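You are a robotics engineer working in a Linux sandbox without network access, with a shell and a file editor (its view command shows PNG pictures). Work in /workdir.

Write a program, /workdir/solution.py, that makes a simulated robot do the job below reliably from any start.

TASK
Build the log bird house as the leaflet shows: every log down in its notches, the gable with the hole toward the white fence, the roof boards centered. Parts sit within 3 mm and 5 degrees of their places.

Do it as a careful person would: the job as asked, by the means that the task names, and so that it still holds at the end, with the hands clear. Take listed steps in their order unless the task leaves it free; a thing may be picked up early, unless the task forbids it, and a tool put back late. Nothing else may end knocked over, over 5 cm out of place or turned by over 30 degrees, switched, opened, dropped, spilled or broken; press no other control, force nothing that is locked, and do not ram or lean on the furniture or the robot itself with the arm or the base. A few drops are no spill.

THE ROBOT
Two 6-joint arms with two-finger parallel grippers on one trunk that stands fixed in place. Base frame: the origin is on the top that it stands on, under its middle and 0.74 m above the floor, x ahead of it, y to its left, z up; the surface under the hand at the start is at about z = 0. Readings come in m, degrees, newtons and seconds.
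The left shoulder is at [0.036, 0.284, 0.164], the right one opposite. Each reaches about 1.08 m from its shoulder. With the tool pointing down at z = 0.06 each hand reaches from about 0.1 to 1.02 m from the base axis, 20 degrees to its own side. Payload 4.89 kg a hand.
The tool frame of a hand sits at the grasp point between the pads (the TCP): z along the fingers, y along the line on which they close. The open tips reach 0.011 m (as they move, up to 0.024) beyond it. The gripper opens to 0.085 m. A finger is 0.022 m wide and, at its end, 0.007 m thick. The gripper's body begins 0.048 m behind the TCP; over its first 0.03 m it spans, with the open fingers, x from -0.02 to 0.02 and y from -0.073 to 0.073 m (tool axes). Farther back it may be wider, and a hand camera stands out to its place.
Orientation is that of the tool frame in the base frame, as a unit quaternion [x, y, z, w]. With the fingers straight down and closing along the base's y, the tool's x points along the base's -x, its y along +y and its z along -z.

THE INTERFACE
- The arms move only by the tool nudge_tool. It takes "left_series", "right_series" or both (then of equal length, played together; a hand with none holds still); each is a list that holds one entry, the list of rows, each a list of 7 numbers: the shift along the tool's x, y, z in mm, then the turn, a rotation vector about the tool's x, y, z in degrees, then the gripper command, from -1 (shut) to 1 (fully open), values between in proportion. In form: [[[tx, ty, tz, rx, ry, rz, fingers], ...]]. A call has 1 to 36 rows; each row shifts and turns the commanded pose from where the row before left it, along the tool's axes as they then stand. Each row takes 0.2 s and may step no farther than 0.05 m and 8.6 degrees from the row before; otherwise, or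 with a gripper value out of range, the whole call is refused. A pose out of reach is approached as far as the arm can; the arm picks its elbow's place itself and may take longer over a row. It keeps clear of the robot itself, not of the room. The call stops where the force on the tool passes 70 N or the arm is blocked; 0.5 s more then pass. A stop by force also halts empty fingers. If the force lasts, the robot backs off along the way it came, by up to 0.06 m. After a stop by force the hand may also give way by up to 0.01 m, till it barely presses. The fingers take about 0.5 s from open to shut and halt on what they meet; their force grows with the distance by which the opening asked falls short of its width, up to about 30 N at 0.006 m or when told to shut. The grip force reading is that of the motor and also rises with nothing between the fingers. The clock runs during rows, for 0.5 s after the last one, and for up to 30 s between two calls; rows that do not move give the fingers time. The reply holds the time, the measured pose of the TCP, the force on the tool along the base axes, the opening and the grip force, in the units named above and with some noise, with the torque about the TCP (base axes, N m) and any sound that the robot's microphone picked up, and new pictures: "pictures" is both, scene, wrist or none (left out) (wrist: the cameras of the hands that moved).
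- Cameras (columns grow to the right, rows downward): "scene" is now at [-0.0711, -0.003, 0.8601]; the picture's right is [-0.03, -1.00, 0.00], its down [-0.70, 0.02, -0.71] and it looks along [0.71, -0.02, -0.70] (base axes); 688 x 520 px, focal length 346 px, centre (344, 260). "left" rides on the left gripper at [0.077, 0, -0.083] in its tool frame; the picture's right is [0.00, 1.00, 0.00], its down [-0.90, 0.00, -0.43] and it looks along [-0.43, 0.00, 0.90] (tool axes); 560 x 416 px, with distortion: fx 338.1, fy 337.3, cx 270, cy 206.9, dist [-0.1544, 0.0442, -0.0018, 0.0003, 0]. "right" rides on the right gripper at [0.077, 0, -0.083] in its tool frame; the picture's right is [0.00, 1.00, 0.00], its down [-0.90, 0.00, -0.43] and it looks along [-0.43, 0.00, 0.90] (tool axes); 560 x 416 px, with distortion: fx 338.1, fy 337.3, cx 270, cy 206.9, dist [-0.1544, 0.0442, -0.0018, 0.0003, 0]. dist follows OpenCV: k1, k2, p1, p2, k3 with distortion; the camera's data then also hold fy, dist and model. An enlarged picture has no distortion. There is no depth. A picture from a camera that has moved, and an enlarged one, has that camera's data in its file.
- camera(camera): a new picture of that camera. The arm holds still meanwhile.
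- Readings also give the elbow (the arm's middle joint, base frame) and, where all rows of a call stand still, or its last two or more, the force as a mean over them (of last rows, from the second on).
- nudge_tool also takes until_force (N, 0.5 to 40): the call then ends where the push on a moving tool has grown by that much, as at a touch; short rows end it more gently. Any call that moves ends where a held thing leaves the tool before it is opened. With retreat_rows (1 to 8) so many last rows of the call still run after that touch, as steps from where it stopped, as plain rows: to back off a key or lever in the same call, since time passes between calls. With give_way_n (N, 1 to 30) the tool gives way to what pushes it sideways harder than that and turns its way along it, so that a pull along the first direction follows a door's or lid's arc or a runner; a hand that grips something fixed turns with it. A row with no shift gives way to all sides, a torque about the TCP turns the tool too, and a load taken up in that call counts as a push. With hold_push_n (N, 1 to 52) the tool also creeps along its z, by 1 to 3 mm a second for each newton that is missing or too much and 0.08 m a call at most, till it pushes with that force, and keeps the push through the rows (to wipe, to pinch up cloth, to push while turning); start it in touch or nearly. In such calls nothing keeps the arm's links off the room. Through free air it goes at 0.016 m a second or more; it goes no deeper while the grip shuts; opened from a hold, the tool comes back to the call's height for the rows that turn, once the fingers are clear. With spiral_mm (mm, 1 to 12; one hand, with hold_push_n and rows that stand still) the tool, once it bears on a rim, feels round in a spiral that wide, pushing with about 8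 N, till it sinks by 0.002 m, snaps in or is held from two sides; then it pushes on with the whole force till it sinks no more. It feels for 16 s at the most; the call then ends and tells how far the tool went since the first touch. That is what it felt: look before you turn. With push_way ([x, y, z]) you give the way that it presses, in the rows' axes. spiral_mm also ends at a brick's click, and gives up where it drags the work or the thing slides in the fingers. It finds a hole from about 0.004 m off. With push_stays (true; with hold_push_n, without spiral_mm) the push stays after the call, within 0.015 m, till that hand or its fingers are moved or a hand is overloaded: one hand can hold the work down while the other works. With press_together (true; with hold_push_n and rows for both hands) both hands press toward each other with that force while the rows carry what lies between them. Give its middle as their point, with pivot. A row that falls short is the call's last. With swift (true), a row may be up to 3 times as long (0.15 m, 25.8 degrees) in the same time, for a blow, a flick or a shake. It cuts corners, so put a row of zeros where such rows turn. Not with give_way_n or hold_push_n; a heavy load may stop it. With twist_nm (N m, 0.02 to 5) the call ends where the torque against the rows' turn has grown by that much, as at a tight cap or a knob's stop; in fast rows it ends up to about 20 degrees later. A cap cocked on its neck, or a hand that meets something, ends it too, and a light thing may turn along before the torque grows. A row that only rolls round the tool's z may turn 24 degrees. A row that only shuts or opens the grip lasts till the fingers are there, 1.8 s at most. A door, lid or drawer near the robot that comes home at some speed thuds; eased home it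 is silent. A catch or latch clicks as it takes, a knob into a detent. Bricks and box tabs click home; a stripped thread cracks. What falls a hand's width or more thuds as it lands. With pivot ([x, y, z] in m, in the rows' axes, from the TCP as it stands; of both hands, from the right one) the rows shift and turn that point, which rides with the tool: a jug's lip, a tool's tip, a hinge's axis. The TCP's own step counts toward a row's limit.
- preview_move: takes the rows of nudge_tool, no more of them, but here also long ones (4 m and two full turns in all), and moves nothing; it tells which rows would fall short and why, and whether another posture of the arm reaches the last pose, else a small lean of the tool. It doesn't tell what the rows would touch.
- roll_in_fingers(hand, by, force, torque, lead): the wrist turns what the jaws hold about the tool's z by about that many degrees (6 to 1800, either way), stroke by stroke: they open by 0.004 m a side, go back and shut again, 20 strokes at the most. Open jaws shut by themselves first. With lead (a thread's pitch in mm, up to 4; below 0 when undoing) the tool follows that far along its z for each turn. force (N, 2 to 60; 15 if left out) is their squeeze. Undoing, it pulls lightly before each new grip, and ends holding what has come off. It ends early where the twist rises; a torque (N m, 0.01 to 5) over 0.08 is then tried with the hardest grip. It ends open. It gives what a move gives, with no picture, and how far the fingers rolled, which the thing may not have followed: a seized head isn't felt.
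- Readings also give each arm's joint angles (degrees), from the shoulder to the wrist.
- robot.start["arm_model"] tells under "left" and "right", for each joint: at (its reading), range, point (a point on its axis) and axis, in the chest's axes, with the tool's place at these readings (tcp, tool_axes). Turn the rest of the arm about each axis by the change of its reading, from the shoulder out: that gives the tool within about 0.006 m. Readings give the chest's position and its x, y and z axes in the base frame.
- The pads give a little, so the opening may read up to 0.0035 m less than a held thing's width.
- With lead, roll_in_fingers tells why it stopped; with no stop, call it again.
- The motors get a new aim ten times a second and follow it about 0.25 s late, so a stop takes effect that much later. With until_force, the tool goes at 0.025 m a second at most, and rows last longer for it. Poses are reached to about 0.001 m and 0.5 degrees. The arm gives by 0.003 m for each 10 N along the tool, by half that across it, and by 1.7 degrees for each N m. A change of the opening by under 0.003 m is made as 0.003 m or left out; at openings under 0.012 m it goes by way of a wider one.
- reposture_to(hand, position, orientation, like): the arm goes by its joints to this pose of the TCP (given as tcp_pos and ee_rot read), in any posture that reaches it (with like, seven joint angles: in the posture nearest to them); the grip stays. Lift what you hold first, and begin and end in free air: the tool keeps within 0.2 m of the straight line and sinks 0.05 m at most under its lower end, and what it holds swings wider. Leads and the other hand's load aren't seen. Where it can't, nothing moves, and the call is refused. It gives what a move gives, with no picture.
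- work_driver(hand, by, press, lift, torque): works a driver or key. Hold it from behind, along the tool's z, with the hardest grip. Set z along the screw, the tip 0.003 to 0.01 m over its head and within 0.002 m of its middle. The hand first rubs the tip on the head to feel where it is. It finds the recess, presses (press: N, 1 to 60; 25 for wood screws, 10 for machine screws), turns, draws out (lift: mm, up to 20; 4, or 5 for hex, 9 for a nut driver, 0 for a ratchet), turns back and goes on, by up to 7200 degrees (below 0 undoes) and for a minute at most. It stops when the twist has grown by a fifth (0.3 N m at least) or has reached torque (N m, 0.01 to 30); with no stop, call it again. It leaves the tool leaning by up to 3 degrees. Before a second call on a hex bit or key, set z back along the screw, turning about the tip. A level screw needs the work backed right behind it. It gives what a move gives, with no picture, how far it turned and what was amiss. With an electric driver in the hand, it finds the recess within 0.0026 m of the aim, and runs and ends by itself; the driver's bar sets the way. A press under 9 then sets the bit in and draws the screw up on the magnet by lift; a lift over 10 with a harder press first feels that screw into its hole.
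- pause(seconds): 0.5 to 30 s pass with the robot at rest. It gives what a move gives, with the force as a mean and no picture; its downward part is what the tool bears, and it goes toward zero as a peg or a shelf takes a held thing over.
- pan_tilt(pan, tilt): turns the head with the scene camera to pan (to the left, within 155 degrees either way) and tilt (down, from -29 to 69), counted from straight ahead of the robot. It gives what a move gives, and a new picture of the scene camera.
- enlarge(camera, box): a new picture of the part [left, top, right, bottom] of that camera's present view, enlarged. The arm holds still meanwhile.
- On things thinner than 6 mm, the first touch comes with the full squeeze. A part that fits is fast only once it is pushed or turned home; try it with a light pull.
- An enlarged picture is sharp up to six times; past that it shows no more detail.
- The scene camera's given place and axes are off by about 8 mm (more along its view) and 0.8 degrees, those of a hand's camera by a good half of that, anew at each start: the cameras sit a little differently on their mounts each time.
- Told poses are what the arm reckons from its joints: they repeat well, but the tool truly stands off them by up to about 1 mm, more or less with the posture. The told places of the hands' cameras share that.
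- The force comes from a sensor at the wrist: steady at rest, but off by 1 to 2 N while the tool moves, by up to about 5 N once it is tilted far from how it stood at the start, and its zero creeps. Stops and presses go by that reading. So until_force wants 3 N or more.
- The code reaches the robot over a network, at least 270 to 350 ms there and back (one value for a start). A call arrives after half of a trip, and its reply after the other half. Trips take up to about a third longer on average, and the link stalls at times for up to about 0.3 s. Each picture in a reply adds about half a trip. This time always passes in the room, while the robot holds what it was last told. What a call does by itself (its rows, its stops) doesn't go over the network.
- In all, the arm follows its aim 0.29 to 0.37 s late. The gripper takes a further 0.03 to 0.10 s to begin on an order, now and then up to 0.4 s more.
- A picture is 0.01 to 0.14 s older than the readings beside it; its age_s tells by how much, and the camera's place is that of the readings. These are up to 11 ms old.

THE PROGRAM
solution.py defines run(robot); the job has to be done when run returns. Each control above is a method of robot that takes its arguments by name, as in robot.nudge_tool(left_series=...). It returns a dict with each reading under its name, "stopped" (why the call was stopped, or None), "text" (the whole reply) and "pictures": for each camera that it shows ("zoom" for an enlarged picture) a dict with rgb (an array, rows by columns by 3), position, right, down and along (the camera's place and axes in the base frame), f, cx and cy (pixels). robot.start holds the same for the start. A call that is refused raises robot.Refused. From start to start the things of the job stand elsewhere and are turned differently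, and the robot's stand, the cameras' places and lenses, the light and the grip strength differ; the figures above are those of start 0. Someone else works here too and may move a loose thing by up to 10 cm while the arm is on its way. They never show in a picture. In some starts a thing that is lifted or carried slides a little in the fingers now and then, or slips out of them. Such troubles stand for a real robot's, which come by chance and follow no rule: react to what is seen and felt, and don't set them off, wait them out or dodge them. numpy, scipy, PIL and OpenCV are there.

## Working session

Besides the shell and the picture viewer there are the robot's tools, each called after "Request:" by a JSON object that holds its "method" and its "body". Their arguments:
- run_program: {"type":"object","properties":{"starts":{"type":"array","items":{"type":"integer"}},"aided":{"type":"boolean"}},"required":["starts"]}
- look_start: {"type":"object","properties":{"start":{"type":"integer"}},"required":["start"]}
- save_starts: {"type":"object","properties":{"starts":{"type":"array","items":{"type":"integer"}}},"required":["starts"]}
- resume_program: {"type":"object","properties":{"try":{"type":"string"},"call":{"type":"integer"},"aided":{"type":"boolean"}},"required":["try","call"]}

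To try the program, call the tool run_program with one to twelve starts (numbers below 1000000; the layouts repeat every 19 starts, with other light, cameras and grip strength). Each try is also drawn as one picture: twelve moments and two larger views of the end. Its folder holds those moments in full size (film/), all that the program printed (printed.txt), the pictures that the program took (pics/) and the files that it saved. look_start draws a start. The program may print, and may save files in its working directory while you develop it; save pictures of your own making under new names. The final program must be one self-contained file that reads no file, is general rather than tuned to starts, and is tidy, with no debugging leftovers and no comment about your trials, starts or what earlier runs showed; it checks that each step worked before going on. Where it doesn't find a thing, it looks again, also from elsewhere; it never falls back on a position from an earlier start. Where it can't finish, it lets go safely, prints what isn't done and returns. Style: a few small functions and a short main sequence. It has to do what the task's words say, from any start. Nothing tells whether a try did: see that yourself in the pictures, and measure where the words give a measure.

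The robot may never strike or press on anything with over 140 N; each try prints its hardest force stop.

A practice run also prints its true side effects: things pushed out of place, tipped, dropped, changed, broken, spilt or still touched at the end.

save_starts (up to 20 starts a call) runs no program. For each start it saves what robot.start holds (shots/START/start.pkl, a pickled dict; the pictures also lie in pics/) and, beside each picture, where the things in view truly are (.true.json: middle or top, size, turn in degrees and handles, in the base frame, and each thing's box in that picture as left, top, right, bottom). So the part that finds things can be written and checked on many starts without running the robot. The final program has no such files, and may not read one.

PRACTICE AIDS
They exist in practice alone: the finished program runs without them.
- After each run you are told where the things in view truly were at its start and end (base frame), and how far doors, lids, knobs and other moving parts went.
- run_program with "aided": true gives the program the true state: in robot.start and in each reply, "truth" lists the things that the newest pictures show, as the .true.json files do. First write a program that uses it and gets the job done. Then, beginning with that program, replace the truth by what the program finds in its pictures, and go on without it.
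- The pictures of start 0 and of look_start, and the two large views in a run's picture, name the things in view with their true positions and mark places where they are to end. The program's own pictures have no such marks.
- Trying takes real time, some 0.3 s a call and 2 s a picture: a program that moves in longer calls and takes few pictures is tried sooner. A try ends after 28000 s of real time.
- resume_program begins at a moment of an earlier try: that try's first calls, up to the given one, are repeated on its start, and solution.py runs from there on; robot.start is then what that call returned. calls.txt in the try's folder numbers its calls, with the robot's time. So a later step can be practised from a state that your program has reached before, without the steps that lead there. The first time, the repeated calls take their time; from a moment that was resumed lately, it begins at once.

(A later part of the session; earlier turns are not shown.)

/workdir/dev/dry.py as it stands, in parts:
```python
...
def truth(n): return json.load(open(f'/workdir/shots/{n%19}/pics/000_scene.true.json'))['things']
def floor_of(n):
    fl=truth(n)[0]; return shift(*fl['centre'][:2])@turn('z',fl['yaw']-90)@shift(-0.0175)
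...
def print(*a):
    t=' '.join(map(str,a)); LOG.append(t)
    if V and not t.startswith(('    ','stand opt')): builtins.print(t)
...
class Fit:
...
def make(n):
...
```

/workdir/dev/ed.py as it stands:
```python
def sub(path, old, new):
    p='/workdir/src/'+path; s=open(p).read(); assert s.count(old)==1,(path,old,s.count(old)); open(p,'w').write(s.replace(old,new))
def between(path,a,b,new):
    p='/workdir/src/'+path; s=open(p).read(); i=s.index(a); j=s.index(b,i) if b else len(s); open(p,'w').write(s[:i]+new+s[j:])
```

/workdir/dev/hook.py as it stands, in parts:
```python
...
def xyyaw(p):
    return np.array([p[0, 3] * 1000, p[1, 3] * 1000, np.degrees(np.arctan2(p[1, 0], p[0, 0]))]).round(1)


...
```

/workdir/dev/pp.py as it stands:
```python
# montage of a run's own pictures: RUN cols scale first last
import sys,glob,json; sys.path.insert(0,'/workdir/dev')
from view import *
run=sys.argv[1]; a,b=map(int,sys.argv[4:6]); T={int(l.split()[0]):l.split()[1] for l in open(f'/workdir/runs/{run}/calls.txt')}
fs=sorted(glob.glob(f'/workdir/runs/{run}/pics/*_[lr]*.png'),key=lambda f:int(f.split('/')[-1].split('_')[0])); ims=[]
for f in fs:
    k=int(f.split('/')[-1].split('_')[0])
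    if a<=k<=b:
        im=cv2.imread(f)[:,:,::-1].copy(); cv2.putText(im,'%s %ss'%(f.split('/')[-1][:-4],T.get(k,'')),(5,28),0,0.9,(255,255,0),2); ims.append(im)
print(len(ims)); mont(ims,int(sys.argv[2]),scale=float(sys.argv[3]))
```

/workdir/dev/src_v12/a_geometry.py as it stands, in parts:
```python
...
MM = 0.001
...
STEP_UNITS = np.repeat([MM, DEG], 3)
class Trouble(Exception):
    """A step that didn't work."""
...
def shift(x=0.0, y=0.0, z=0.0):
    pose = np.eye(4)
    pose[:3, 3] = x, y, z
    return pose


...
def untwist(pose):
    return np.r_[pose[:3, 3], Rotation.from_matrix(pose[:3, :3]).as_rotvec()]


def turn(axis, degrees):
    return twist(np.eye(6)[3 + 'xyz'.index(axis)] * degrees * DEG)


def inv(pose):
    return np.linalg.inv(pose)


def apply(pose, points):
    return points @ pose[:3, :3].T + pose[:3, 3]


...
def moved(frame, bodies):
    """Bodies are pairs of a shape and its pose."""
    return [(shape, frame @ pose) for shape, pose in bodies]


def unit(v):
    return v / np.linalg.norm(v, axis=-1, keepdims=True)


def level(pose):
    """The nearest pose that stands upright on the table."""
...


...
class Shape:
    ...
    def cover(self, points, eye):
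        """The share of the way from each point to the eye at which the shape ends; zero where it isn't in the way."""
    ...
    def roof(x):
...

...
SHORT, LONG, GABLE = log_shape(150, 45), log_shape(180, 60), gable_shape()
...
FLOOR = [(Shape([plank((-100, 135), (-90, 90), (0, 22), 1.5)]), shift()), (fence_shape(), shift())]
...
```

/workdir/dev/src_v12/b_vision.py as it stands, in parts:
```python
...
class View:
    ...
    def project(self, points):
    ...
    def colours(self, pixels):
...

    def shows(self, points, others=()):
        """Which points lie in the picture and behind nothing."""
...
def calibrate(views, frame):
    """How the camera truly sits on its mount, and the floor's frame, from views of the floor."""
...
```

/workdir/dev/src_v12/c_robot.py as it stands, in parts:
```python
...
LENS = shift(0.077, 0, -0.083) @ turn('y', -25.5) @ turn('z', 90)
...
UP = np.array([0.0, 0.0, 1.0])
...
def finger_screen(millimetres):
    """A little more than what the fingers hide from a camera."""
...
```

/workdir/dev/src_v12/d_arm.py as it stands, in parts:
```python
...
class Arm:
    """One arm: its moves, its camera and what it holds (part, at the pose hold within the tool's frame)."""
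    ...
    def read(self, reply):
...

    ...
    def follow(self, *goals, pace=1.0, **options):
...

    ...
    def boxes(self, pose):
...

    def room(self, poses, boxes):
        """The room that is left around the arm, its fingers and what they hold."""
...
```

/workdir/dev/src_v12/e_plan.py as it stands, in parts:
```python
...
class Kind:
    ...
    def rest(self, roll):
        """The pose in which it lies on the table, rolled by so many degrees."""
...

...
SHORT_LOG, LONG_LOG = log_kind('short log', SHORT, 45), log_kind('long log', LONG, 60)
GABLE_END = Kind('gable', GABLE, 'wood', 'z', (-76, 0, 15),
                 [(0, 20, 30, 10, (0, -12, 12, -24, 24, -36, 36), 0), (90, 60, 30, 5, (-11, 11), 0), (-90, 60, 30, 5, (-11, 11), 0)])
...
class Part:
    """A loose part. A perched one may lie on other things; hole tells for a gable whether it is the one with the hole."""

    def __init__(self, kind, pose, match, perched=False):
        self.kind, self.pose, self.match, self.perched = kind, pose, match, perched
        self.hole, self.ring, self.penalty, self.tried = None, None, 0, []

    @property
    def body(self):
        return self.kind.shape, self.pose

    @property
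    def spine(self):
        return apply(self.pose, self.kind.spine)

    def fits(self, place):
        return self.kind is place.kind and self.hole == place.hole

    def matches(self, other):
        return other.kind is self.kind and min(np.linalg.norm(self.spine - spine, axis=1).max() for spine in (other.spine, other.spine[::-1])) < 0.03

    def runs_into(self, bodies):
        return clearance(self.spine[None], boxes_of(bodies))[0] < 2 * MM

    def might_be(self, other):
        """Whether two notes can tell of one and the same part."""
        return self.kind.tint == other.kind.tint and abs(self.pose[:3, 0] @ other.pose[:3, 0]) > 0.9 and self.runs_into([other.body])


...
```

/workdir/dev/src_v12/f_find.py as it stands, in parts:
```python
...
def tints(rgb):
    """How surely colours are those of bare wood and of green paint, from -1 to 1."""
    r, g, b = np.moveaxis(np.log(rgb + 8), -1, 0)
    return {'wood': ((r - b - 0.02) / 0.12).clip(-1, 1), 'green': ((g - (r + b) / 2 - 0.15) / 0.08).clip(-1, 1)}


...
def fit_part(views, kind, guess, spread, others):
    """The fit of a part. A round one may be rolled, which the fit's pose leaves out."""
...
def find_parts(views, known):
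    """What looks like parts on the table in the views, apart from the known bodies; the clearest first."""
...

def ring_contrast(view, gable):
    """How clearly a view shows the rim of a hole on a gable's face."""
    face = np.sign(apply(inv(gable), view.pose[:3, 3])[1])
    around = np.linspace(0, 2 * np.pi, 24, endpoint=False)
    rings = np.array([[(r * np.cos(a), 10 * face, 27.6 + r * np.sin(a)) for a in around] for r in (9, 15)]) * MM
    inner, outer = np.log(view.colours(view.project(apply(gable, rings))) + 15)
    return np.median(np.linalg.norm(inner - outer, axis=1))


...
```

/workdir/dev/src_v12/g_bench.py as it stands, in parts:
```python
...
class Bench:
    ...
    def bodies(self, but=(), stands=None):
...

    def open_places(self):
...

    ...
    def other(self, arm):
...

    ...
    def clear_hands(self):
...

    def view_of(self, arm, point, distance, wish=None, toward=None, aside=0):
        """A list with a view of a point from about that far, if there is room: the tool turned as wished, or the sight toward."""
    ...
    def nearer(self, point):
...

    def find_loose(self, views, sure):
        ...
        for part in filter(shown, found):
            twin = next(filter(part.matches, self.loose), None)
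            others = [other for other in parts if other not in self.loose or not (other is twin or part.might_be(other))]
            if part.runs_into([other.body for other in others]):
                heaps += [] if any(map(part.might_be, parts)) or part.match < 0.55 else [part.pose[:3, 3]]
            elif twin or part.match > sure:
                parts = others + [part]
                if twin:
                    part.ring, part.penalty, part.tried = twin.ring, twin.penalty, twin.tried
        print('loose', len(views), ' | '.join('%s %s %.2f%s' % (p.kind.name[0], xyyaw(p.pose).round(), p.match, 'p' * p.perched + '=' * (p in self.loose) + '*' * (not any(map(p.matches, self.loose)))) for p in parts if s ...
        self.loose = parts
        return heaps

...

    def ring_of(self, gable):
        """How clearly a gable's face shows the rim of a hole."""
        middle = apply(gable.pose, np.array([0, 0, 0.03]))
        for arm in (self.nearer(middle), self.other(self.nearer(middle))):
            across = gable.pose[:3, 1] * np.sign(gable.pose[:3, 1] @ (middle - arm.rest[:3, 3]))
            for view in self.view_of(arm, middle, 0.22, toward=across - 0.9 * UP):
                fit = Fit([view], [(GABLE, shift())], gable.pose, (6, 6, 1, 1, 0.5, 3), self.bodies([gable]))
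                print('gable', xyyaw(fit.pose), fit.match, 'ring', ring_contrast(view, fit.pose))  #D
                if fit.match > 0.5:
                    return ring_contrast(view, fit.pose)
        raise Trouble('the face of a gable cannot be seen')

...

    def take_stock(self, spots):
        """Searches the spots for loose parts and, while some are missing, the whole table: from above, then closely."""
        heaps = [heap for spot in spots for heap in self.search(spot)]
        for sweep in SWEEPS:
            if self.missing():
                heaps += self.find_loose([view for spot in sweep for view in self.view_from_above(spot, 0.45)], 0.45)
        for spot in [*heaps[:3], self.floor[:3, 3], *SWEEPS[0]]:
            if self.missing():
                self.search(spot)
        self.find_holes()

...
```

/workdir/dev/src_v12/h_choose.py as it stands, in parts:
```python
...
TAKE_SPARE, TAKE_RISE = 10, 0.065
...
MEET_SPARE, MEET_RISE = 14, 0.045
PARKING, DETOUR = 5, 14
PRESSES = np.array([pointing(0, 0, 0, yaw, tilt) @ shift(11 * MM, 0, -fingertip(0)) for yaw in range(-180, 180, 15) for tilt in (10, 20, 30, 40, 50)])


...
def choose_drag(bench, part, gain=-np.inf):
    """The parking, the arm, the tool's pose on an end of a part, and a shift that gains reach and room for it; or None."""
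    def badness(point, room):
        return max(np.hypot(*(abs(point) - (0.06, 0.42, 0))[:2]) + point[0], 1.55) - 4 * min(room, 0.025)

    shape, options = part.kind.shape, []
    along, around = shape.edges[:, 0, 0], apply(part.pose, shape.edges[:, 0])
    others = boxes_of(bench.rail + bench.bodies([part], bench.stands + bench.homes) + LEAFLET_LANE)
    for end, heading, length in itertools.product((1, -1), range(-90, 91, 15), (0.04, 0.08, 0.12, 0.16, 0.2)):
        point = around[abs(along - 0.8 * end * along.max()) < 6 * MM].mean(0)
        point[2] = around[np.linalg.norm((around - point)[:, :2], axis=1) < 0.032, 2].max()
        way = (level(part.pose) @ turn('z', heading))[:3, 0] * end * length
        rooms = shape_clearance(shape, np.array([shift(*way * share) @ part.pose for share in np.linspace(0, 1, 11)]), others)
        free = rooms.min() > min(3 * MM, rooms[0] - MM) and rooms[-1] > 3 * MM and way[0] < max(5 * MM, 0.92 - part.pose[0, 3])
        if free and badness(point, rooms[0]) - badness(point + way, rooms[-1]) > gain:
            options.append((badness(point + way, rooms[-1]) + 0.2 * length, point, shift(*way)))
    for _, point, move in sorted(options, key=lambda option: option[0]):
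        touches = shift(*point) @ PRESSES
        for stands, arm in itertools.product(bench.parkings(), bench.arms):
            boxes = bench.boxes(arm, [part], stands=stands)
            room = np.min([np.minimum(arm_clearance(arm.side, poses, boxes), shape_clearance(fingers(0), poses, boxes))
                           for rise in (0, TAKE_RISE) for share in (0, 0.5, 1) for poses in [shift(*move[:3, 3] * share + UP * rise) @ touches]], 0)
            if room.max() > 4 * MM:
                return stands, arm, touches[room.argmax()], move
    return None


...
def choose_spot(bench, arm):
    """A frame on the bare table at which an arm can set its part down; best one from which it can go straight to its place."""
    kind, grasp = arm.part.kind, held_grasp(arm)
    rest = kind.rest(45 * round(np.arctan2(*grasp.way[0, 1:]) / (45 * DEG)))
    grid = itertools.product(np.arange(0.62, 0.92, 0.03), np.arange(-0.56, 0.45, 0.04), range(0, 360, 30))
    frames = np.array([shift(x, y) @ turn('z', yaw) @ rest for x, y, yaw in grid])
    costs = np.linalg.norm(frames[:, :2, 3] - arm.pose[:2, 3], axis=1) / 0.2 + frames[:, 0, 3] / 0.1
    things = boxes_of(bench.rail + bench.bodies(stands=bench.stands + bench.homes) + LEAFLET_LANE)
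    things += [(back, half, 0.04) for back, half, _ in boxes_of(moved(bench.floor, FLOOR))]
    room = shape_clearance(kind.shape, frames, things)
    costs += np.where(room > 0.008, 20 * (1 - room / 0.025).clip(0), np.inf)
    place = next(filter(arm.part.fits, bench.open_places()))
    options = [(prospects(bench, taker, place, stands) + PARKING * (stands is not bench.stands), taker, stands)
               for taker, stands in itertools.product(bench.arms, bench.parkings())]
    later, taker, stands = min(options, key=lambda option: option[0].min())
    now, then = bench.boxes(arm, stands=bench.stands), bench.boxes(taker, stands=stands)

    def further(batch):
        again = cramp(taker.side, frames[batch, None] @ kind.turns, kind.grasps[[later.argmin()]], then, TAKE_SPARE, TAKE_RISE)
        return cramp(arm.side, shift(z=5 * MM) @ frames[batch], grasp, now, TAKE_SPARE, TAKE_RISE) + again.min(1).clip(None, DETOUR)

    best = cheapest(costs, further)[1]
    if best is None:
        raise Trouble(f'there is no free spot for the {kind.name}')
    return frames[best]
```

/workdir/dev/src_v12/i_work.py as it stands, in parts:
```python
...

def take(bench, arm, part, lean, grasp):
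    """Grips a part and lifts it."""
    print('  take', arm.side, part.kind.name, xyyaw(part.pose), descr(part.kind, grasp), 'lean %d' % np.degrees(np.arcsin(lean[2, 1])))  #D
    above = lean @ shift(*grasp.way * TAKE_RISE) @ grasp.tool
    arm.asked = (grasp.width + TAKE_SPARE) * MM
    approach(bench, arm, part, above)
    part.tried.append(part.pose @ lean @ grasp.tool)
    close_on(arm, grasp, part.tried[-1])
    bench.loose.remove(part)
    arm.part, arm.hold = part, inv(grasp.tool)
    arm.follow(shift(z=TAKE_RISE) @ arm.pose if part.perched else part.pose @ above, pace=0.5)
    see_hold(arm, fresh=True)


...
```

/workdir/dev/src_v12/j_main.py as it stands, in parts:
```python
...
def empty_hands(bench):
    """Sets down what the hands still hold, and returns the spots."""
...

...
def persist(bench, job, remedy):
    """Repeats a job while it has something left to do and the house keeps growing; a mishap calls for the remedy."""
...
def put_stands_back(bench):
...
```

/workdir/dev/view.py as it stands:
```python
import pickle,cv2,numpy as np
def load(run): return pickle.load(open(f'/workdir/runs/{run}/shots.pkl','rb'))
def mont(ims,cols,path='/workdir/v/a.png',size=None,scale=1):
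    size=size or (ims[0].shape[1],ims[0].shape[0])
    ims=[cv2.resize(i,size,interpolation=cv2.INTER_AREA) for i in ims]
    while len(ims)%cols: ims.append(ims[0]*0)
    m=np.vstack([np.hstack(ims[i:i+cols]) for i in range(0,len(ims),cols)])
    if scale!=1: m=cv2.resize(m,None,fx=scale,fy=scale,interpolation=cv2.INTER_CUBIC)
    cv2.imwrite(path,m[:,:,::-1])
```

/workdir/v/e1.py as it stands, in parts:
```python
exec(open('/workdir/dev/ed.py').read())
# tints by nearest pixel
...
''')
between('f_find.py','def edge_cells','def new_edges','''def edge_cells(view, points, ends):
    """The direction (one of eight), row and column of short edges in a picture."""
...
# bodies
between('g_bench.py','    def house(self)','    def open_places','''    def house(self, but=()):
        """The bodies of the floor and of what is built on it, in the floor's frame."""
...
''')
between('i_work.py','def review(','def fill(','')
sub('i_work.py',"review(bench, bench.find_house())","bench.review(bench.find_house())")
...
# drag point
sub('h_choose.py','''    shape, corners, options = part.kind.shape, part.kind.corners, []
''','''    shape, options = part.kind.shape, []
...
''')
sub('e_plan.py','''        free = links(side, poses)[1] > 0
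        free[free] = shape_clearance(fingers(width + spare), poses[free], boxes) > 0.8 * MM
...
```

```bash
cd /workdir; python3 - <<'EOF'
exec(open('dev/ed.py').read())
sub('f_find.py', '''def ring_contrast(view, gable):
    """How clearly a view shows the rim of a hole on a gable's face."""
    face = np.sign(apply(inv(gable), view.pose[:3, 3])[1])
    around = np.linspace(0, 2 * np.pi, 24, endpoint=False)
    rings = np.array([[(r * np.cos(a), 10 * face, 27.6 + r * np.sin(a)) for a in around] for r in (9, 15)]) * MM
    inner, outer = np.log(view.colours(view.project(apply(gable, rings))) + 15)
    return np.median(np.linalg.norm(inner - outer, axis=1))
''', '''def hole_sign(view, gable, others):
    """How surely a view shows the rim of a hole on a gable's face, from -1 to 1; zero if it doesn't show the face well."""
    fit = Fit([view], [(GABLE, shift())], gable, (6, 6, 1, 1, 0.5, 3), others)
    facing = unit(apply(inv(fit.pose), view.pose[:3, 3]) - 0.03 * UP)[1]
    around = np.linspace(0, 2 * np.pi, 24, endpoint=False)
    rings = [[(r * np.cos(a), 10 * np.sign(facing), 27.6 + r * np.sin(a)) for a in around] for r in (9, 15)]
    rings = apply(fit.pose, np.array(rings) * MM)
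    inner, outer = np.log(view.colours(view.project(rings)) + 15)
    contrast = np.median(np.linalg.norm(inner - outer, axis=1))
    print('gable', xyyaw(fit.pose), 'match %.2f facing %.2f shown %.2f ring %.2f' % (fit.match, facing, view.shows(rings, others).mean(), contrast))  #D
    if fit.match < 0.5 or abs(facing) < 0.35 or view.shows(rings, others).mean() < 0.8:
        return 0
    return np.log2(contrast / 0.27).clip(-1, 1)
''')
between('g_bench.py', '    def ring_of(self, gable):', '    def take_stock', '''    def look_for_hole(self, gable):
        """Looks at a gable's faces, from more sides while there is doubt whether it has a hole."""
        middle = apply(gable.pose, 0.03 * UP)
        for arm, side in itertools.product((self.nearer(middle), self.other(self.nearer(middle))), (1, -1)):
            across = gable.pose[:3, 1] * side * np.sign(gable.pose[:3, 1] @ (middle - arm.rest[:3, 3]))
            for view in self.view_of(arm, middle, 0.22, toward=across - 0.9 * UP) if abs(gable.sign) < 0.5 else ():
                gable.sign += hole_sign(view, gable.pose, self.bodies([gable]))

    def find_holes(self):
        """Works out which gable is the one with the hole."""
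        gables = [part for part in self.loose if part.kind is GABLE_END]
        wanted = [place.hole for place in self.open_places() if place.kind is GABLE_END]
        for gable in gables if len(wanted) > 1 else ():
            self.look_for_hole(gable)
        for gable in gables if wanted else ():
            lead = gable.sign - max([other.sign for other in gables if other is not gable], default=0)
            if len(wanted) > 1 and abs(lead) < 0.4:
                gable.sign = 0
                raise Trouble('the gables cannot be told apart')
            gable.hole = wanted[0] if len(wanted) == 1 else lead > 0

''')
sub('g_bench.py','part.ring, part.penalty, part.tried = twin.ring, twin.penalty, twin.tried','part.sign, part.penalty, part.tried = twin.sign, twin.penalty, twin.tried')
sub('e_plan.py','''    """A loose part. A perched one may lie on other things; hole tells for a gable whether it is the one with the hole."""''',
'''    """A loose part. A perched one may lie on other things. For a gable, sign sums up what the views tell of a hole."""''')
sub('e_plan.py','self.hole, self.ring, self.penalty, self.tried = None, None, 0, []','self.hole, self.sign, self.penalty, self.tried = None, 0, 0, []')
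EOF
grep -n "ring" src/*.py | grep -v "rings\|during\|bring\|Bring"
cat > dev/t_face.py <<'EOF'
# which face views the planner gets, for all layouts
import sys; sys.argv=sys.argv[:1]+sys.argv[1:]
__name__='x'
exec(open('/workdir/dev/dry.py').read())
Arm.look=lambda self: types.SimpleNamespace(screens=[],pose=self.pose@LENS)
for n in map(int,sys.argv[1:]):
    b=make(n)
    for g in [p for p in b.loose if p.kind is GABLE_END]:
        out=[]
        def hole_sign(view,gable,others):
            facing=unit(apply(inv(gable), view.pose[:3, 3]) - 0.03 * UP)[1]
            around = np.linspace(0, 2 * np.pi, 24, endpoint=False)
            rings=apply(gable,np.array([(r * np.cos(a), 10 * np.sign(facing), 27.6 + r * np.sin(a)) for a in around for r in (9, 15)])*MM)
            seen=np.ones(len(rings),bool)
            for shape,pose in others: seen&=shape.cover(apply(inv(pose),rings),apply(inv(pose),view.pose[:3,3]))<=0
            out.append('%s %.2f d%.2f s%.1f'%('L' if np.allclose(view.pose,b.left.pose@LENS) else 'R',facing,np.linalg.norm(view.pose[:3,3]-apply(gable,0.03*UP)),seen.mean())); return 0
        t0=time.time(); b.look_for_hole(g)
        builtins.print(n,g.hole,xyyaw(g.pose).round(),' | '.join(out),'%ds'%(time.time()-t0),flush=True)
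EOF
export OMP_NUM_THREADS=1
python3 dev/t_face.py 0 2 4 6 8 10 12 14 16 18 > v/fa.txt 2>&1 & python3 dev/t_face.py 1 3 5 7 9 11 13 15 17 > v/fb.txt 2>&1; wait; sort -n v/fa.txt v/fb.txt
```

```text
0 False [654. 206.  79.] L 0.55 d0.22 s1.0 | L -0.54 d0.22 s1.0 | R 0.73 d0.22 s1.0 | R -0.56 d0.22 s1.0 0s
0 True [730. 285. 102.] L 0.74 d0.22 s1.0 | L -0.33 d0.22 s1.0 | R 0.73 d0.22 s1.0 | R -0.03 d0.26 s1.0 0s
1 False [675. 250. -97.] L -0.74 d0.22 s1.0 | L 0.47 d0.22 s1.0 | R -0.74 d0.26 s1.0 | R 0.24 d0.22 s1.0 0s
1 True [613. 112. -87.] L -0.51 d0.22 s1.0 | L 0.56 d0.22 s1.0 | R -0.51 d0.22 s1.0 | R 0.51 d0.22 s1.0 0s
2 False [679. 192.  85.] L 0.56 d0.22 s1.0 | L -0.36 d0.22 s1.0 | R 0.56 d0.22 s1.0 | R -0.23 d0.22 s1.0 0s
2 True [738. 444.  70.] L 0.34 d0.22 s1.0 | L -0.40 d0.26 s1.0 | R -0.14 d0.32 s1.0 | R 0.67 d0.40 s1.0 2s
3 False [681. 277.  73.] L 0.74 d0.22 s1.0 | L -0.53 d0.22 s1.0 | R 0.74 d0.26 s1.0 | R -0.40 d0.22 s1.0 0s
3 True [609. 264.  95.] L 0.71 d0.22 s1.0 | L -0.55 d0.22 s1.0 | R 0.71 d0.22 s1.0 | R -0.21 d0.22 s1.0 0s
4 False [ 688.  169. -115.] L -0.74 d0.22 s1.0 | L 0.45 d0.22 s1.0 | R 0.48 d0.22 s1.0 | R -0.71 d0.22 s1.0 0s
4 True [769. 199.  85.] L 0.71 d0.22 s1.0 | L -0.63 d0.22 s1.0 | R 0.71 d0.22 s1.0 | R -0.04 d0.22 s1.0 0s
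5 False [693. 258.  87.] L 0.71 d0.22 s1.0 | L -0.45 d0.22 s1.0 | R 0.56 d0.22 s1.0 | R -0.29 d0.22 s1.0 0s
5 True [757. 256.  73.] L 0.74 d0.22 s1.0 | L -0.26 d0.22 s1.0 | R 0.74 d0.26 s1.0 | R -0.35 d0.26 s1.0 0s
6 False [659. 250. 155.] L 0.73 d0.22 s1.0 | L -0.35 d0.22 s1.0 | R 0.73 d0.22 s1.0 | R -0.14 d0.22 s1.0 0s
6 True [608.  91. -73.] L -0.55 d0.22 s1.0 | L 0.69 d0.22 s1.0 | R -0.55 d0.22 s1.0 | R 0.49 d0.22 s1.0 0s
7 False [ 616.  228. -101.] L -0.55 d0.22 s1.0 | L 0.54 d0.22 s1.0 | R -0.55 d0.22 s1.0 | R 0.47 d0.22 s1.0 0s
7 True [ 707.  305. -107.] L -0.54 d0.22 s1.0 | L 0.36 d0.22 s1.0 | R -0.74 d0.26 s1.0 | R 0.40 d0.26 s1.0 3s
8 False [705. 474.  20.] L -0.73 d0.22 s1.0 | L -0.13 d0.22 s1.0 | R -0.67 d0.32 s1.0 | R 0.31 d0.40 s1.0 1s
8 True [ 729.  322. -120.] L -0.65 d0.26 s1.0 | L 0.50 d0.22 s1.0 | R 0.48 d0.26 s1.0 | R -0.65 d0.26 s1.0 0s
9 False [615. 165. -91.] L -0.55 d0.22 s1.0 | L 0.72 d0.22 s1.0 | R -0.55 d0.22 s1.0 | R 0.50 d0.22 s1.0 0s
9 True [685.  17.  72.] L 0.55 d0.22 s1.0 | L -0.37 d0.22 s1.0 | R 0.70 d0.22 s1.0 | R -0.54 d0.22 s1.0 0s
10 False [ 656.  299. -142.] L -0.74 d0.22 s1.0 | L 0.81 d0.22 s1.0 | R 0.70 d0.22 s1.0 | R -0.51 d0.22 s1.0 0s
10 True [638. 140. 120.] L 0.65 d0.22 s1.0 | L -0.73 d0.22 s1.0 | R 0.56 d0.22 s1.0 | R -0.23 d0.22 s1.0 0s
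11 False [631. 127. 122.] L 0.66 d0.22 s1.0 | L -0.73 d0.22 s1.0 | R 0.56 d0.22 s1.0 | R -0.24 d0.22 s1.0 0s
11 True [767. 171.  89.] L 0.71 d0.22 s1.0 | L -0.65 d0.22 s1.0 | R 0.71 d0.22 s1.0 | R -0.02 d0.22 s1.0 0s
12 False [630. 272. -75.] L -0.69 d0.22 s1.0 | L 0.55 d0.22 s1.0 | R -0.55 d0.22 s1.0 | R 0.19 d0.22 s1.0 0s
12 True [750. 213. 102.] L 0.73 d0.22 s1.0 | L -0.25 d0.22 s1.0 | R 0.74 d0.22 s1.0 | R -0.01 d0.22 s1.0 0s
13 False [896. 235.   1.] L 0.28 d0.26 s1.0 | L -0.47 d0.22 s1.0 | R -0.63 d0.32 s1.0 | R -0.07 d0.32 s1.0 0s
13 True [637. 322. -81.] L -0.67 d0.26 s1.0 | L 0.36 d0.22 s1.0 | R -0.67 d0.22 s1.0 | R 0.19 d0.22 s1.0 0s
14 False [ 657.  221. -148.] L -0.66 d0.22 s1.0 | L 0.72 d0.22 s1.0 | R 0.80 d0.22 s1.0 | R -0.71 d0.22 s1.0 0s
14 True [773. 348.  89.] L 0.80 d0.22 s1.0 | L -0.14 d0.22 s1.0 | R 0.48 d0.26 s1.0 | R -0.05 d0.32 s1.0 0s
15 False [740. 248. 111.] L 0.67 d0.22 s1.0 | L -0.26 d0.22 s1.0 | R 0.74 d0.22 s1.0 | R 0.02 d0.26 s1.0 0s
15 True [655. 402. 169.] L 0.74 d0.22 s1.0 | L -0.01 d0.22 s1.0 | R 0.73 d0.26 s1.0 | R -0.13 d0.32 s1.0 6s
16 False [664. 268.  92.] L 0.71 d0.22 s1.0 | L -0.46 d0.22 s1.0 | R 0.56 d0.22 s1.0 | R -0.26 d0.22 s1.0 0s
16 True [730. 248. -85.] L -0.71 d0.22 s1.0 | L 0.35 d0.22 s1.0 | R -0.71 d0.22 s1.0 | R 0.22 d0.22 s1.0 0s
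17 False [632. 139.  61.] L 0.56 d0.22 s1.0 | L -0.56 d0.22 s1.0 | R -0.72 d0.22 s1.0 | R 0.73 d0.22 s1.0 0s
17 True [ 747.  374. -160.] L -0.20 d0.22 s1.0 | L 0.67 d0.22 s1.0 | R 0.64 d0.26 s1.0 | R -0.17 d0.40 s1.0 0s
18 False [717. 148.  69.] L 0.67 d0.22 s1.0 | L -0.39 d0.22 s1.0 | R 0.74 d0.22 s1.0 | R -0.45 d0.22 s1.0 0s
18 True [ 622.  348. -167.] L 0.68 d0.22 s1.0 | L -0.18 d0.22 s1.0 | R 0.74 d0.22 s1.0 | R -0.37 d0.26 s1.0 5s
```

```bash
cd /workdir; python3 - <<'EOF'
exec(open('dev/ed.py').read())
between('g_bench.py', '    def look_for_hole(self, gable):', '    def take_stock', '''    def look_for_hole(self, gable, hand, face):
        """Looks with the nearer hand (0) or the other (1) at the face of a gable that is turned toward it (1) or away (-1)."""
        middle = apply(gable.pose, 0.03 * UP)
        arm = self.other(self.nearer(middle)) if hand else self.nearer(middle)
        across = gable.pose[:3, 1] * face * np.sign(gable.pose[:3, 1] @ (middle - arm.rest[:3, 3]))
        for view in self.view_of(arm, middle, 0.22, toward=across - 0.9 * UP):
            gable.sign += hole_sign(view, gable.pose, self.bodies([gable]))

    def find_holes(self):
        """Works out which gable has the hole; while there is doubt, it looks from more sides."""
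        gables = [part for part in self.loose if part.kind is GABLE_END]
        wanted = [place.hole for place in self.open_places() if place.kind is GABLE_END]

        def lead(gable):
            return gable.sign - max([other.sign for other in gables if other is not gable], default=0)

        for hand, face, gable in itertools.product((0, 1), (1, -1), gables):
            if len(wanted) > 1 and abs(lead(gable)) < 1.2:
                self.look_for_hole(gable, hand, face)
        if len(wanted) > 1 and any(abs(lead(gable)) < 0.4 for gable in gables):
            raise Trouble('the gables cannot be told apart')
        for gable in gables if wanted else ():
            gable.hole = lead(gable) > 0 if len(wanted) > 1 else wanted[0]

''')
EOF
cat > dev/t_ring6.py <<'EOF'
import sys; sys.argv=sys.argv[:1]
exec(open('/workdir/dev/roof.py').read().split('for run in sys.argv')[0])
import pickle
R=pickle.load(open('/workdir/v/ring1.pkl','rb'))+pickle.load(open('/workdir/v/ring2.pkl','rb'))
o={'e':[],'p':[]}
for r in R:
    if r[3]<0.33: o[r[2][0]].append(round(float(hole_sign(view(r[1]),level(r[7]),[])),2))
for k in o: builtins.print(k,sorted(o[k]))
EOF
cat dev/svy.py | head -20; python3 dev/t_ring6.py
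```

```text
import sys; sys.path.insert(0,'/workdir/dev')
from lib import *; from view import *; from rec import *
import json
exec(source('i'))
def views_of(run,mounts=None,most=18):
    L=load_log(run); out=[]; w={}
    for k,(name,a,r) in enumerate(L):
        if len(out)>=most: break
        for side in SIDES:
            if side+'_gripper_width' in r: w[side]=r[side+'_gripper_width']
        for side in (r['pictures'] if name!='start' else ()):
            if side not in SIDES: continue
            v=View(r['pictures'][side],mounts[side] if mounts else np.eye(4)); T=v.told@inv(LENS)
            v.screens=[(finger_screen(round(w[side]/MM)),T)]; v.side=side; v.tool=T; v.call=k; v.reply=r; out.append(v)
    return out
def truth(n):
    return json.load(open(f'/workdir/shots/{n%19}/pics/000_scene.true.json'))['things']
def xyyaw(p): return np.array([p[0,3]*1000,p[1,3]*1000,np.degrees(np.arctan2(p[1,0],p[0,0]))])
def floor_of(n):
    fl=truth(n)[0]; return shift(*fl['centre'][:2])@turn('z',fl['yaw']-90)@shift(-0.0175)
e [0.0, 0.0, 0.0, 0.0, 0.0, 0.0, 0.0, 0.0, 0.0, 0.0, 0.15, 0.16, 0.17, 0.25, 0.44, 0.57, 0.61, 0.71, 0.72, 0.73, 0.77, 0.79, 0.81, 0.85, 0.85, 0.86, 0.87, 0.88, 0.92, 0.96, 1.0, 1.0, 1.0, 1.0, 1.0, 1.0, 1.0, 1.0, 1.0, 1.0, 1.0, 1.0, 1.0, 1.0, 1.0, 1.0, 1.0, 1.0, 1.0, 1.0, 1.0, 1.0, 1.0, 1.0, 1.0, 1.0, 1.0, 1.0, 1.0, 1.0, 1.0, 1.0, 1.0, 1.0, 1.0, 1.0, 1.0, 1.0, 1.0, 1.0, 1.0]
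p [-1.0, -1.0, -1.0, -1.0, -1.0, -1.0, -1.0, -1.0, -1.0, -1.0, -1.0, -1.0, -1.0, -1.0, -1.0, -1.0, -1.0, -1.0, -1.0, -1.0, -1.0, -1.0, -1.0, -0.95, -0.92, -0.91, -0.9, -0.9, -0.89, -0.89, -0.87, -0.87, -0.87, -0.86, -0.83, -0.82, -0.82, -0.81, -0.81, -0.8, -0.77, -0.77, -0.74, -0.73, -0.71, -0.7, -0.67, -0.67, -0.63, -0.62, -0.6, -0.53, -0.5, -0.46, -0.37, -0.25, -0.23, 0.0, 0.0, 0.0, 0.0, 0.0, 0.0, 0.0, 0.0]
```

```bash
cd /workdir; python3 dev/pp.py 029_start5718 4 0.55 70 90
```

```text
7
```

View /workdir/v/a.png

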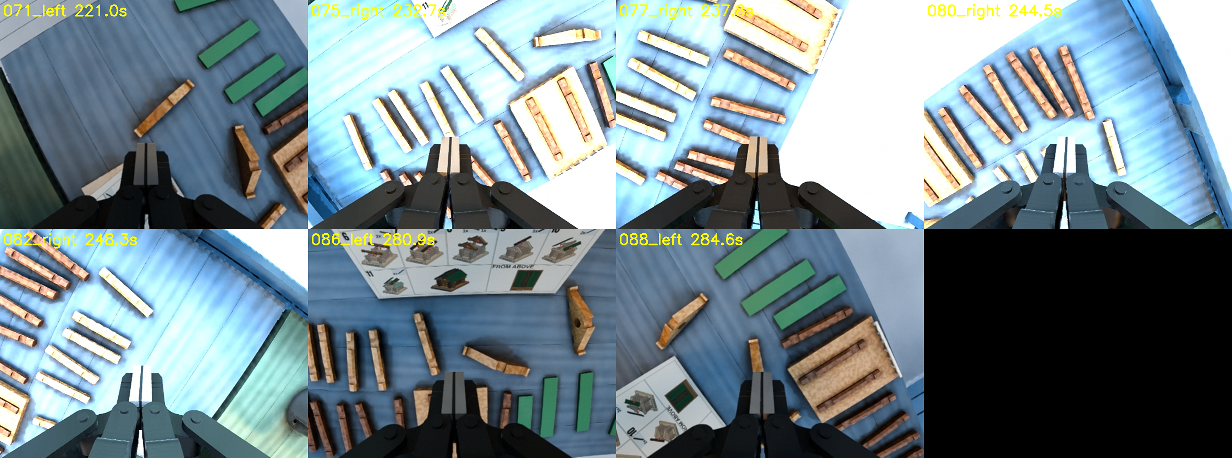

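```bash
cd /workdir; cat > dev/t_burn.py <<'EOF'
import sys; sys.argv=sys.argv[:1]
exec(open('/workdir/dev/roof.py').read().split('for run in sys.argv')[0])
run='029_start5718'; n=5718
fs={int(f.split('/')[-1].split('_')[0]):f for f in glob.glob(f'/workdir/runs/{run}/pics/*_[lr]*.png')}
R=[f for k,f in sorted(fs.items()) if 'right' in f and 0<k<60]
views=[view(f) for f in R]
near=[v for v in views if np.linalg.norm(v.pose[:3,3]-apply(floor_of(n),UP*0.02))<0.5 and unit(apply(floor_of(n),UP*0.02)-v.pose[:3,3])@v.pose[:3,2]>0.85][-6:]
mount,fl=calibrate(near,floor_of(n)); builtins.print(len(near),untwist(mount)/STEP_UNITS,xyyaw(fl),xyyaw(floor_of(n)))
S=[view(fs[k],mount) for k in (75,77,80,82)]
T=[(t['name'],np.array(t['centre'])) for t in truth(n)[1:] if t['centre'][1]<0.05]
old=tints
def make(level,thr):
    def f(rgb):
        t=old(rgb); t['wood']=np.where(rgb[...,0]>thr,np.maximum(t['wood'],level),t['wood']); return t
    return f
for name,f in [('old',old)]+[('%s %s'%(l,t),make(l,t)) for l,t in ((0.5,245),(0.5,235),(0.6,240),(1,245))]:
    tints=f
    P=find_parts(S,moved(fl,FLOOR))
    got=[]; false=[]
    for p in P:
        d=[np.linalg.norm(c[:2]-p.pose[:2,3]) for _,c in T]
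        (got if min(d)<0.008 else false).append((int(np.argmin(d)),p) )
    builtins.print(name,len(T),'found',len({i for i,_ in got}),'missed',[(T[i][0],T[i][1][:2].round(2)) for i in range(len(T)) if i not in {j for j,_ in got}],'false',[(p.kind.name,xyyaw(p.pose).round(),round(p.match,2)) for _,p in false])
    out=[]
    for k in sorted(fs):
        if k in (325,342,450,484):
            v=view(fs[k],mount); v.screens=[(finger_screen(30),v.told@inv(LENS))]
            tool=v.told@inv(LENS); t=min(truth(n)[1:],key=lambda t:np.linalg.norm(np.array(t['centre'])-apply(tool,UP*0.07)))
            fit=fit_part([v],SHORT_LOG,shift(*t['centre'][:2])@turn('z',t['yaw'])@SHORT_LOG.rests[0],(22,6,0.5,0.2,0.1,3),[])
            io=[np.concatenate([tints(o.view.colours(o.pixels[None] + o.normals * step))['wood'][0] for o in fit.outlines]).mean() for step in (-4, 4)]
            out.append('%d m%.2f in %.2f out %.2f'%(k,fit.match,*io))
    builtins.print('   ',out,flush=True)
EOF
python3 dev/t_burn.py
```

```text
6 [ 4.5  0.6 -0.4  0.4 -0.1 -0.2] [884.   39.    2.1] [883.5  39.4   2. ]
old 12 found 7 missed [('short log', array([ 0.7, -0.1])), ('short log', array([ 0.7, -0. ])), ('short log', array([ 0.7, -0.3])), ('short log', array([ 0.7, -0.3])), ('short log', array([ 0.7, -0.4]))] false [('gable', array([717., 147.,  69.]), np.float64(0.89)), ('long log', array([890., 174.,  -3.]), np.float64(0.92)), ('long log', array([ 944., -439.,   -8.]), np.float64(0.61)), ('short log', array([ 829., -208.,    9.]), np.float64(0.51)), ('short log', array([1005., -327.,    5.]), np.float64(0.51))]
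    ['325 m0.87 in 0.39 out -0.66', '342 m0.89 in 0.35 out -0.67', '450 m0.87 in 0.36 out -0.70', '484 m0.89 in 0.36 out -0.70']
0.5 245 12 found 12 missed [] false [('gable', array([717., 147.,  69.]), np.float64(0.89)), ('long log', array([890., 174.,  -3.]), np.float64(0.92)), ('long log', array([ 944., -439.,   -8.]), np.float64(0.61)), ('short log', array([ 829., -208.,    9.]), np.float64(0.51)), ('short log', array([1005., -327.,    5.]), np.float64(0.51))]
    ['325 m0.87 in 0.71 out -0.64', '342 m0.89 in 0.69 out -0.66', '450 m0.87 in 0.71 out -0.67', '484 m0.89 in 0.70 out -0.67']
0.5 235 12 found 12 missed [] false [('gable', array([717., 147.,  69.]), np.float64(0.89)), ('long log', array([890., 174.,  -3.]), np.float64(0.92)), ('long log', array([ 944., -439.,   -8.]), np.float64(0.61)), ('short log', array([ 829., -208.,    9.]), np.float64(0.51)), ('short log', array([1005., -327.,    5.]), np.float64(0.51))]
    ['325 m0.87 in 0.71 out -0.64', '342 m0.89 in 0.69 out -0.65', '450 m0.87 in 0.71 out -0.67', '484 m0.89 in 0.70 out -0.67']
0.6 240 12 found 12 missed [] false [('gable', array([717., 147.,  69.]), np.float64(0.89)), ('long log', array([890., 174.,  -3.]), np.float64(0.92)), ('long log', array([ 944., -439.,   -8.]), np.float64(0.61)), ('long log', array([552., -41., -89.]), np.float64(0.53)), ('short log', array([1005., -327.,    5.]), np.float64(0.51)), ('long log', array([ 822., -209.,    9.]), np.float64(0.5))]
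    ['325 m0.87 in 0.77 out -0.63', '342 m0.89 in 0.75 out -0.65', '450 m0.87 in 0.76 out -0.66', '484 m0.89 in 0.76 out -0.66']
1 245 12 found 12 missed [] false [('gable', array([717., 147.,  69.]), np.float64(0.89)), ('long log', array([890., 174.,  -3.]), np.float64(0.92)), ('long log', array([552., -41., -89.]), np.float64(0.53)), ('short log', array([1005., -327.,    5.]), np.float64(0.51)), ('long log', array([ 822., -209.,    9.]), np.float64(0.5))]
    ['325 m0.87 in 1.00 out -0.61', '342 m0.89 in 0.99 out -0.63', '450 m0.87 in 1.00 out -0.63', '484 m0.89 in 1.00 out -0.63']
```

```bash
cd /workdir; python3 - <<'EOF'
exec(open('dev/ed.py').read())
sub('f_find.py','''    """How surely colours are those of bare wood and of green paint, from -1 to 1."""
    r, g, b = np.moveaxis(np.log(rgb + 8), -1, 0)
    return {'wood': ((r - b - 0.02) / 0.12).clip(-1, 1), 'green': ((g - (r + b) / 2 - 0.15) / 0.08).clip(-1, 1)}
''','''    """How surely colours are those of bare wood and of green paint, from -1 to 1. Pale wood may be overexposed."""
    r, g, b = np.moveaxis(np.log(rgb + 8), -1, 0)
    least = np.where(rgb[..., 0] > 245, 0.5, -1)
    return {'wood': ((r - b - 0.02) / 0.12).clip(least, 1), 'green': ((g - (r + b) / 2 - 0.15) / 0.08).clip(-1, 1)}
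''')
sub('i_work.py','''def take(bench, arm, part, lean, grasp):
''','''def way_inward(bench, arm):
    """Stops that lift a part just off the table, draw it in from the far edge and raise it; none if it lies safely or there is no room."""
    beyond = arm.part.pose[0, 3] - SAFE_X
    for low, share in itertools.product((0.01, 0.032), (1, 0.6)) if beyond > 0.01 else ():
        stops = [shift(-pull * share * beyond, 0, rise) @ arm.pose for pull, rise in ((0, low), (1, low), (1, TAKE_RISE))]
        if arm.room(np.array(between(*stops[:2], 0.005) + between(*stops[1:], 0.005)), bench.boxes(arm)).min() > 0:
            print('    inward', low, share * beyond)  #D
            return stops
    return []


def take(bench, arm, part, lean, grasp):
''')
sub('i_work.py','''    arm.follow(shift(z=TAKE_RISE) @ arm.pose if part.perched else part.pose @ above, pace=0.5)
''','''    arm.follow(*[shift(z=TAKE_RISE) @ arm.pose] if part.perched else way_inward(bench, arm) or [part.pose @ above], pace=0.5)
''')
sub('h_choose.py','''PARKING, DETOUR = 5, 14
''','''PARKING, DETOUR = 5, 14
SAFE_X = 0.92  # what drops nearer than this stays on the table
''')
sub('h_choose.py','max(5 * MM, 0.92 - part.pose[0, 3])','max(5 * MM, SAFE_X - part.pose[0, 3])')
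sub('h_choose.py','np.arange(0.62, 0.92, 0.03)','np.arange(0.62, SAFE_X, 0.03)')
EOF
cat > dev/t_inward.py <<'EOF'
import sys
__name__='x'
exec(open('/workdir/dev/dry.py').read())
_w=way_inward
def way_inward(bench,arm):
    r=_w(bench,arm)
    if arm.part.pose[0,3]>0.93: builtins.print('  ',n,arm.side,arm.part.kind.name,xyyaw(arm.part.pose).round(),'tool z',arm.pose[:3,2].round(2),'->',[((s-arm.pose)[[0,2],3]*1000).round() for s in r[1:2]],flush=True)
    return r
for n in map(int,sys.argv[1:]):
    b=make(n); LOG.clear(); end='ok'
    try:
        persist(b,fill,recover); empty_hands(b); put_stands_back(b); b.clear_hands()
    except Trouble as e: end='FAIL '+str(e)
    builtins.print(n,end,len(b.built),set(l for l in LOG if l.startswith('Looking')),flush=True)
EOF
export OMP_NUM_THREADS=1
python3 dev/t_inward.py 0 2 4 6 8 10 12 14 16 18 > v/fa.txt 2>&1 & python3 dev/t_inward.py 1 3 5 7 9 11 13 15 17 > v/fb.txt 2>&1; wait; cat v/fa.txt v/fb.txt
```

```text
0 ok 19 set()
   2 right long log [ 931. -368.  179.] tool z [ 0.14 -0.   -0.99] -> [array([-11.,  10.])]
2 ok 19 set()
   4 left roof board [944. 281.   2.] tool z [ 0.  0. -1.] -> [array([-24.,  10.])]
4 ok 19 set()
   6 right short log [ 947. -508. -140.] tool z [ 0.21  0.18 -0.96] -> [array([-27.,  10.])]
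   6 right long log [ 933. -215.   -5.] tool z [ 0.  0. -1.] -> [array([-13.,  10.])]
6 ok 19 set()
   8 left long log [1009.  130.   90.] tool z [ 0.25 -0.28 -0.93] -> [array([-53.,  32.])]
8 ok 19 set()
   10 right long log [ 996. -120. -111.] tool z [ 0.21  0.54 -0.82] -> [array([-76.,  10.])]
10 ok 19 set()
   12 left long log [956.  25.  90.] tool z [-0.   -0.82 -0.57] -> []
12 ok 19 set()
   14 right long log [ 998.   13. -103.] tool z [ 0.16  0.69 -0.71] -> []
   14 right long log [ 933. -179. -178.] tool z [ 0.14  0.   -0.99] -> [array([-13.,  10.])]
   14 right long log [ 992. -436.   97.] tool z [ 0.12  0.15 -0.98] -> [array([-72.,  10.])]
   14 left roof board [932. 437.  10.] tool z [ 0.  0. -1.] -> [array([-12.,  10.])]
14 ok 19 set()
16 ok 19 set()
18 ok 19 set()
   1 right long log [ 933. -106.  178.] tool z [ 0.14 -0.   -0.99] -> [array([-13.,  10.])]
1 ok 19 set()
   3 left roof board [1010.   61.  -80.] tool z [ 0.14 -0.81 -0.57] -> []
3 ok 19 set()
   5 right long log [ 993.  -65. -102.] tool z [ 0.15  0.69 -0.71] -> []
   5 right long log [ 966. -445.   65.] tool z [ 0.06  0.13 -0.99] -> [array([-46.,  10.])]
   5 left roof board [932. 296.   7.] tool z [ 0.42  0.05 -0.91] -> [array([-12.,  10.])]
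5 ok 19 set()
7 ok 19 set()
9 ok 19 set()
   11 left roof board [990. -10. -81.] tool z [ 0.13 -0.81 -0.57] -> []
11 ok 19 set()
   13 left roof board [950. 509.  78.] tool z [ 0.12  0.56 -0.82] -> [array([-30.,  10.])]
13 ok 19 set()
15 ok 19 set()
   17 right long log [ 933. -224. -177.] tool z [ 0.  0. -1.] -> [array([-13.,  10.])]
17 ok 19 set()
```

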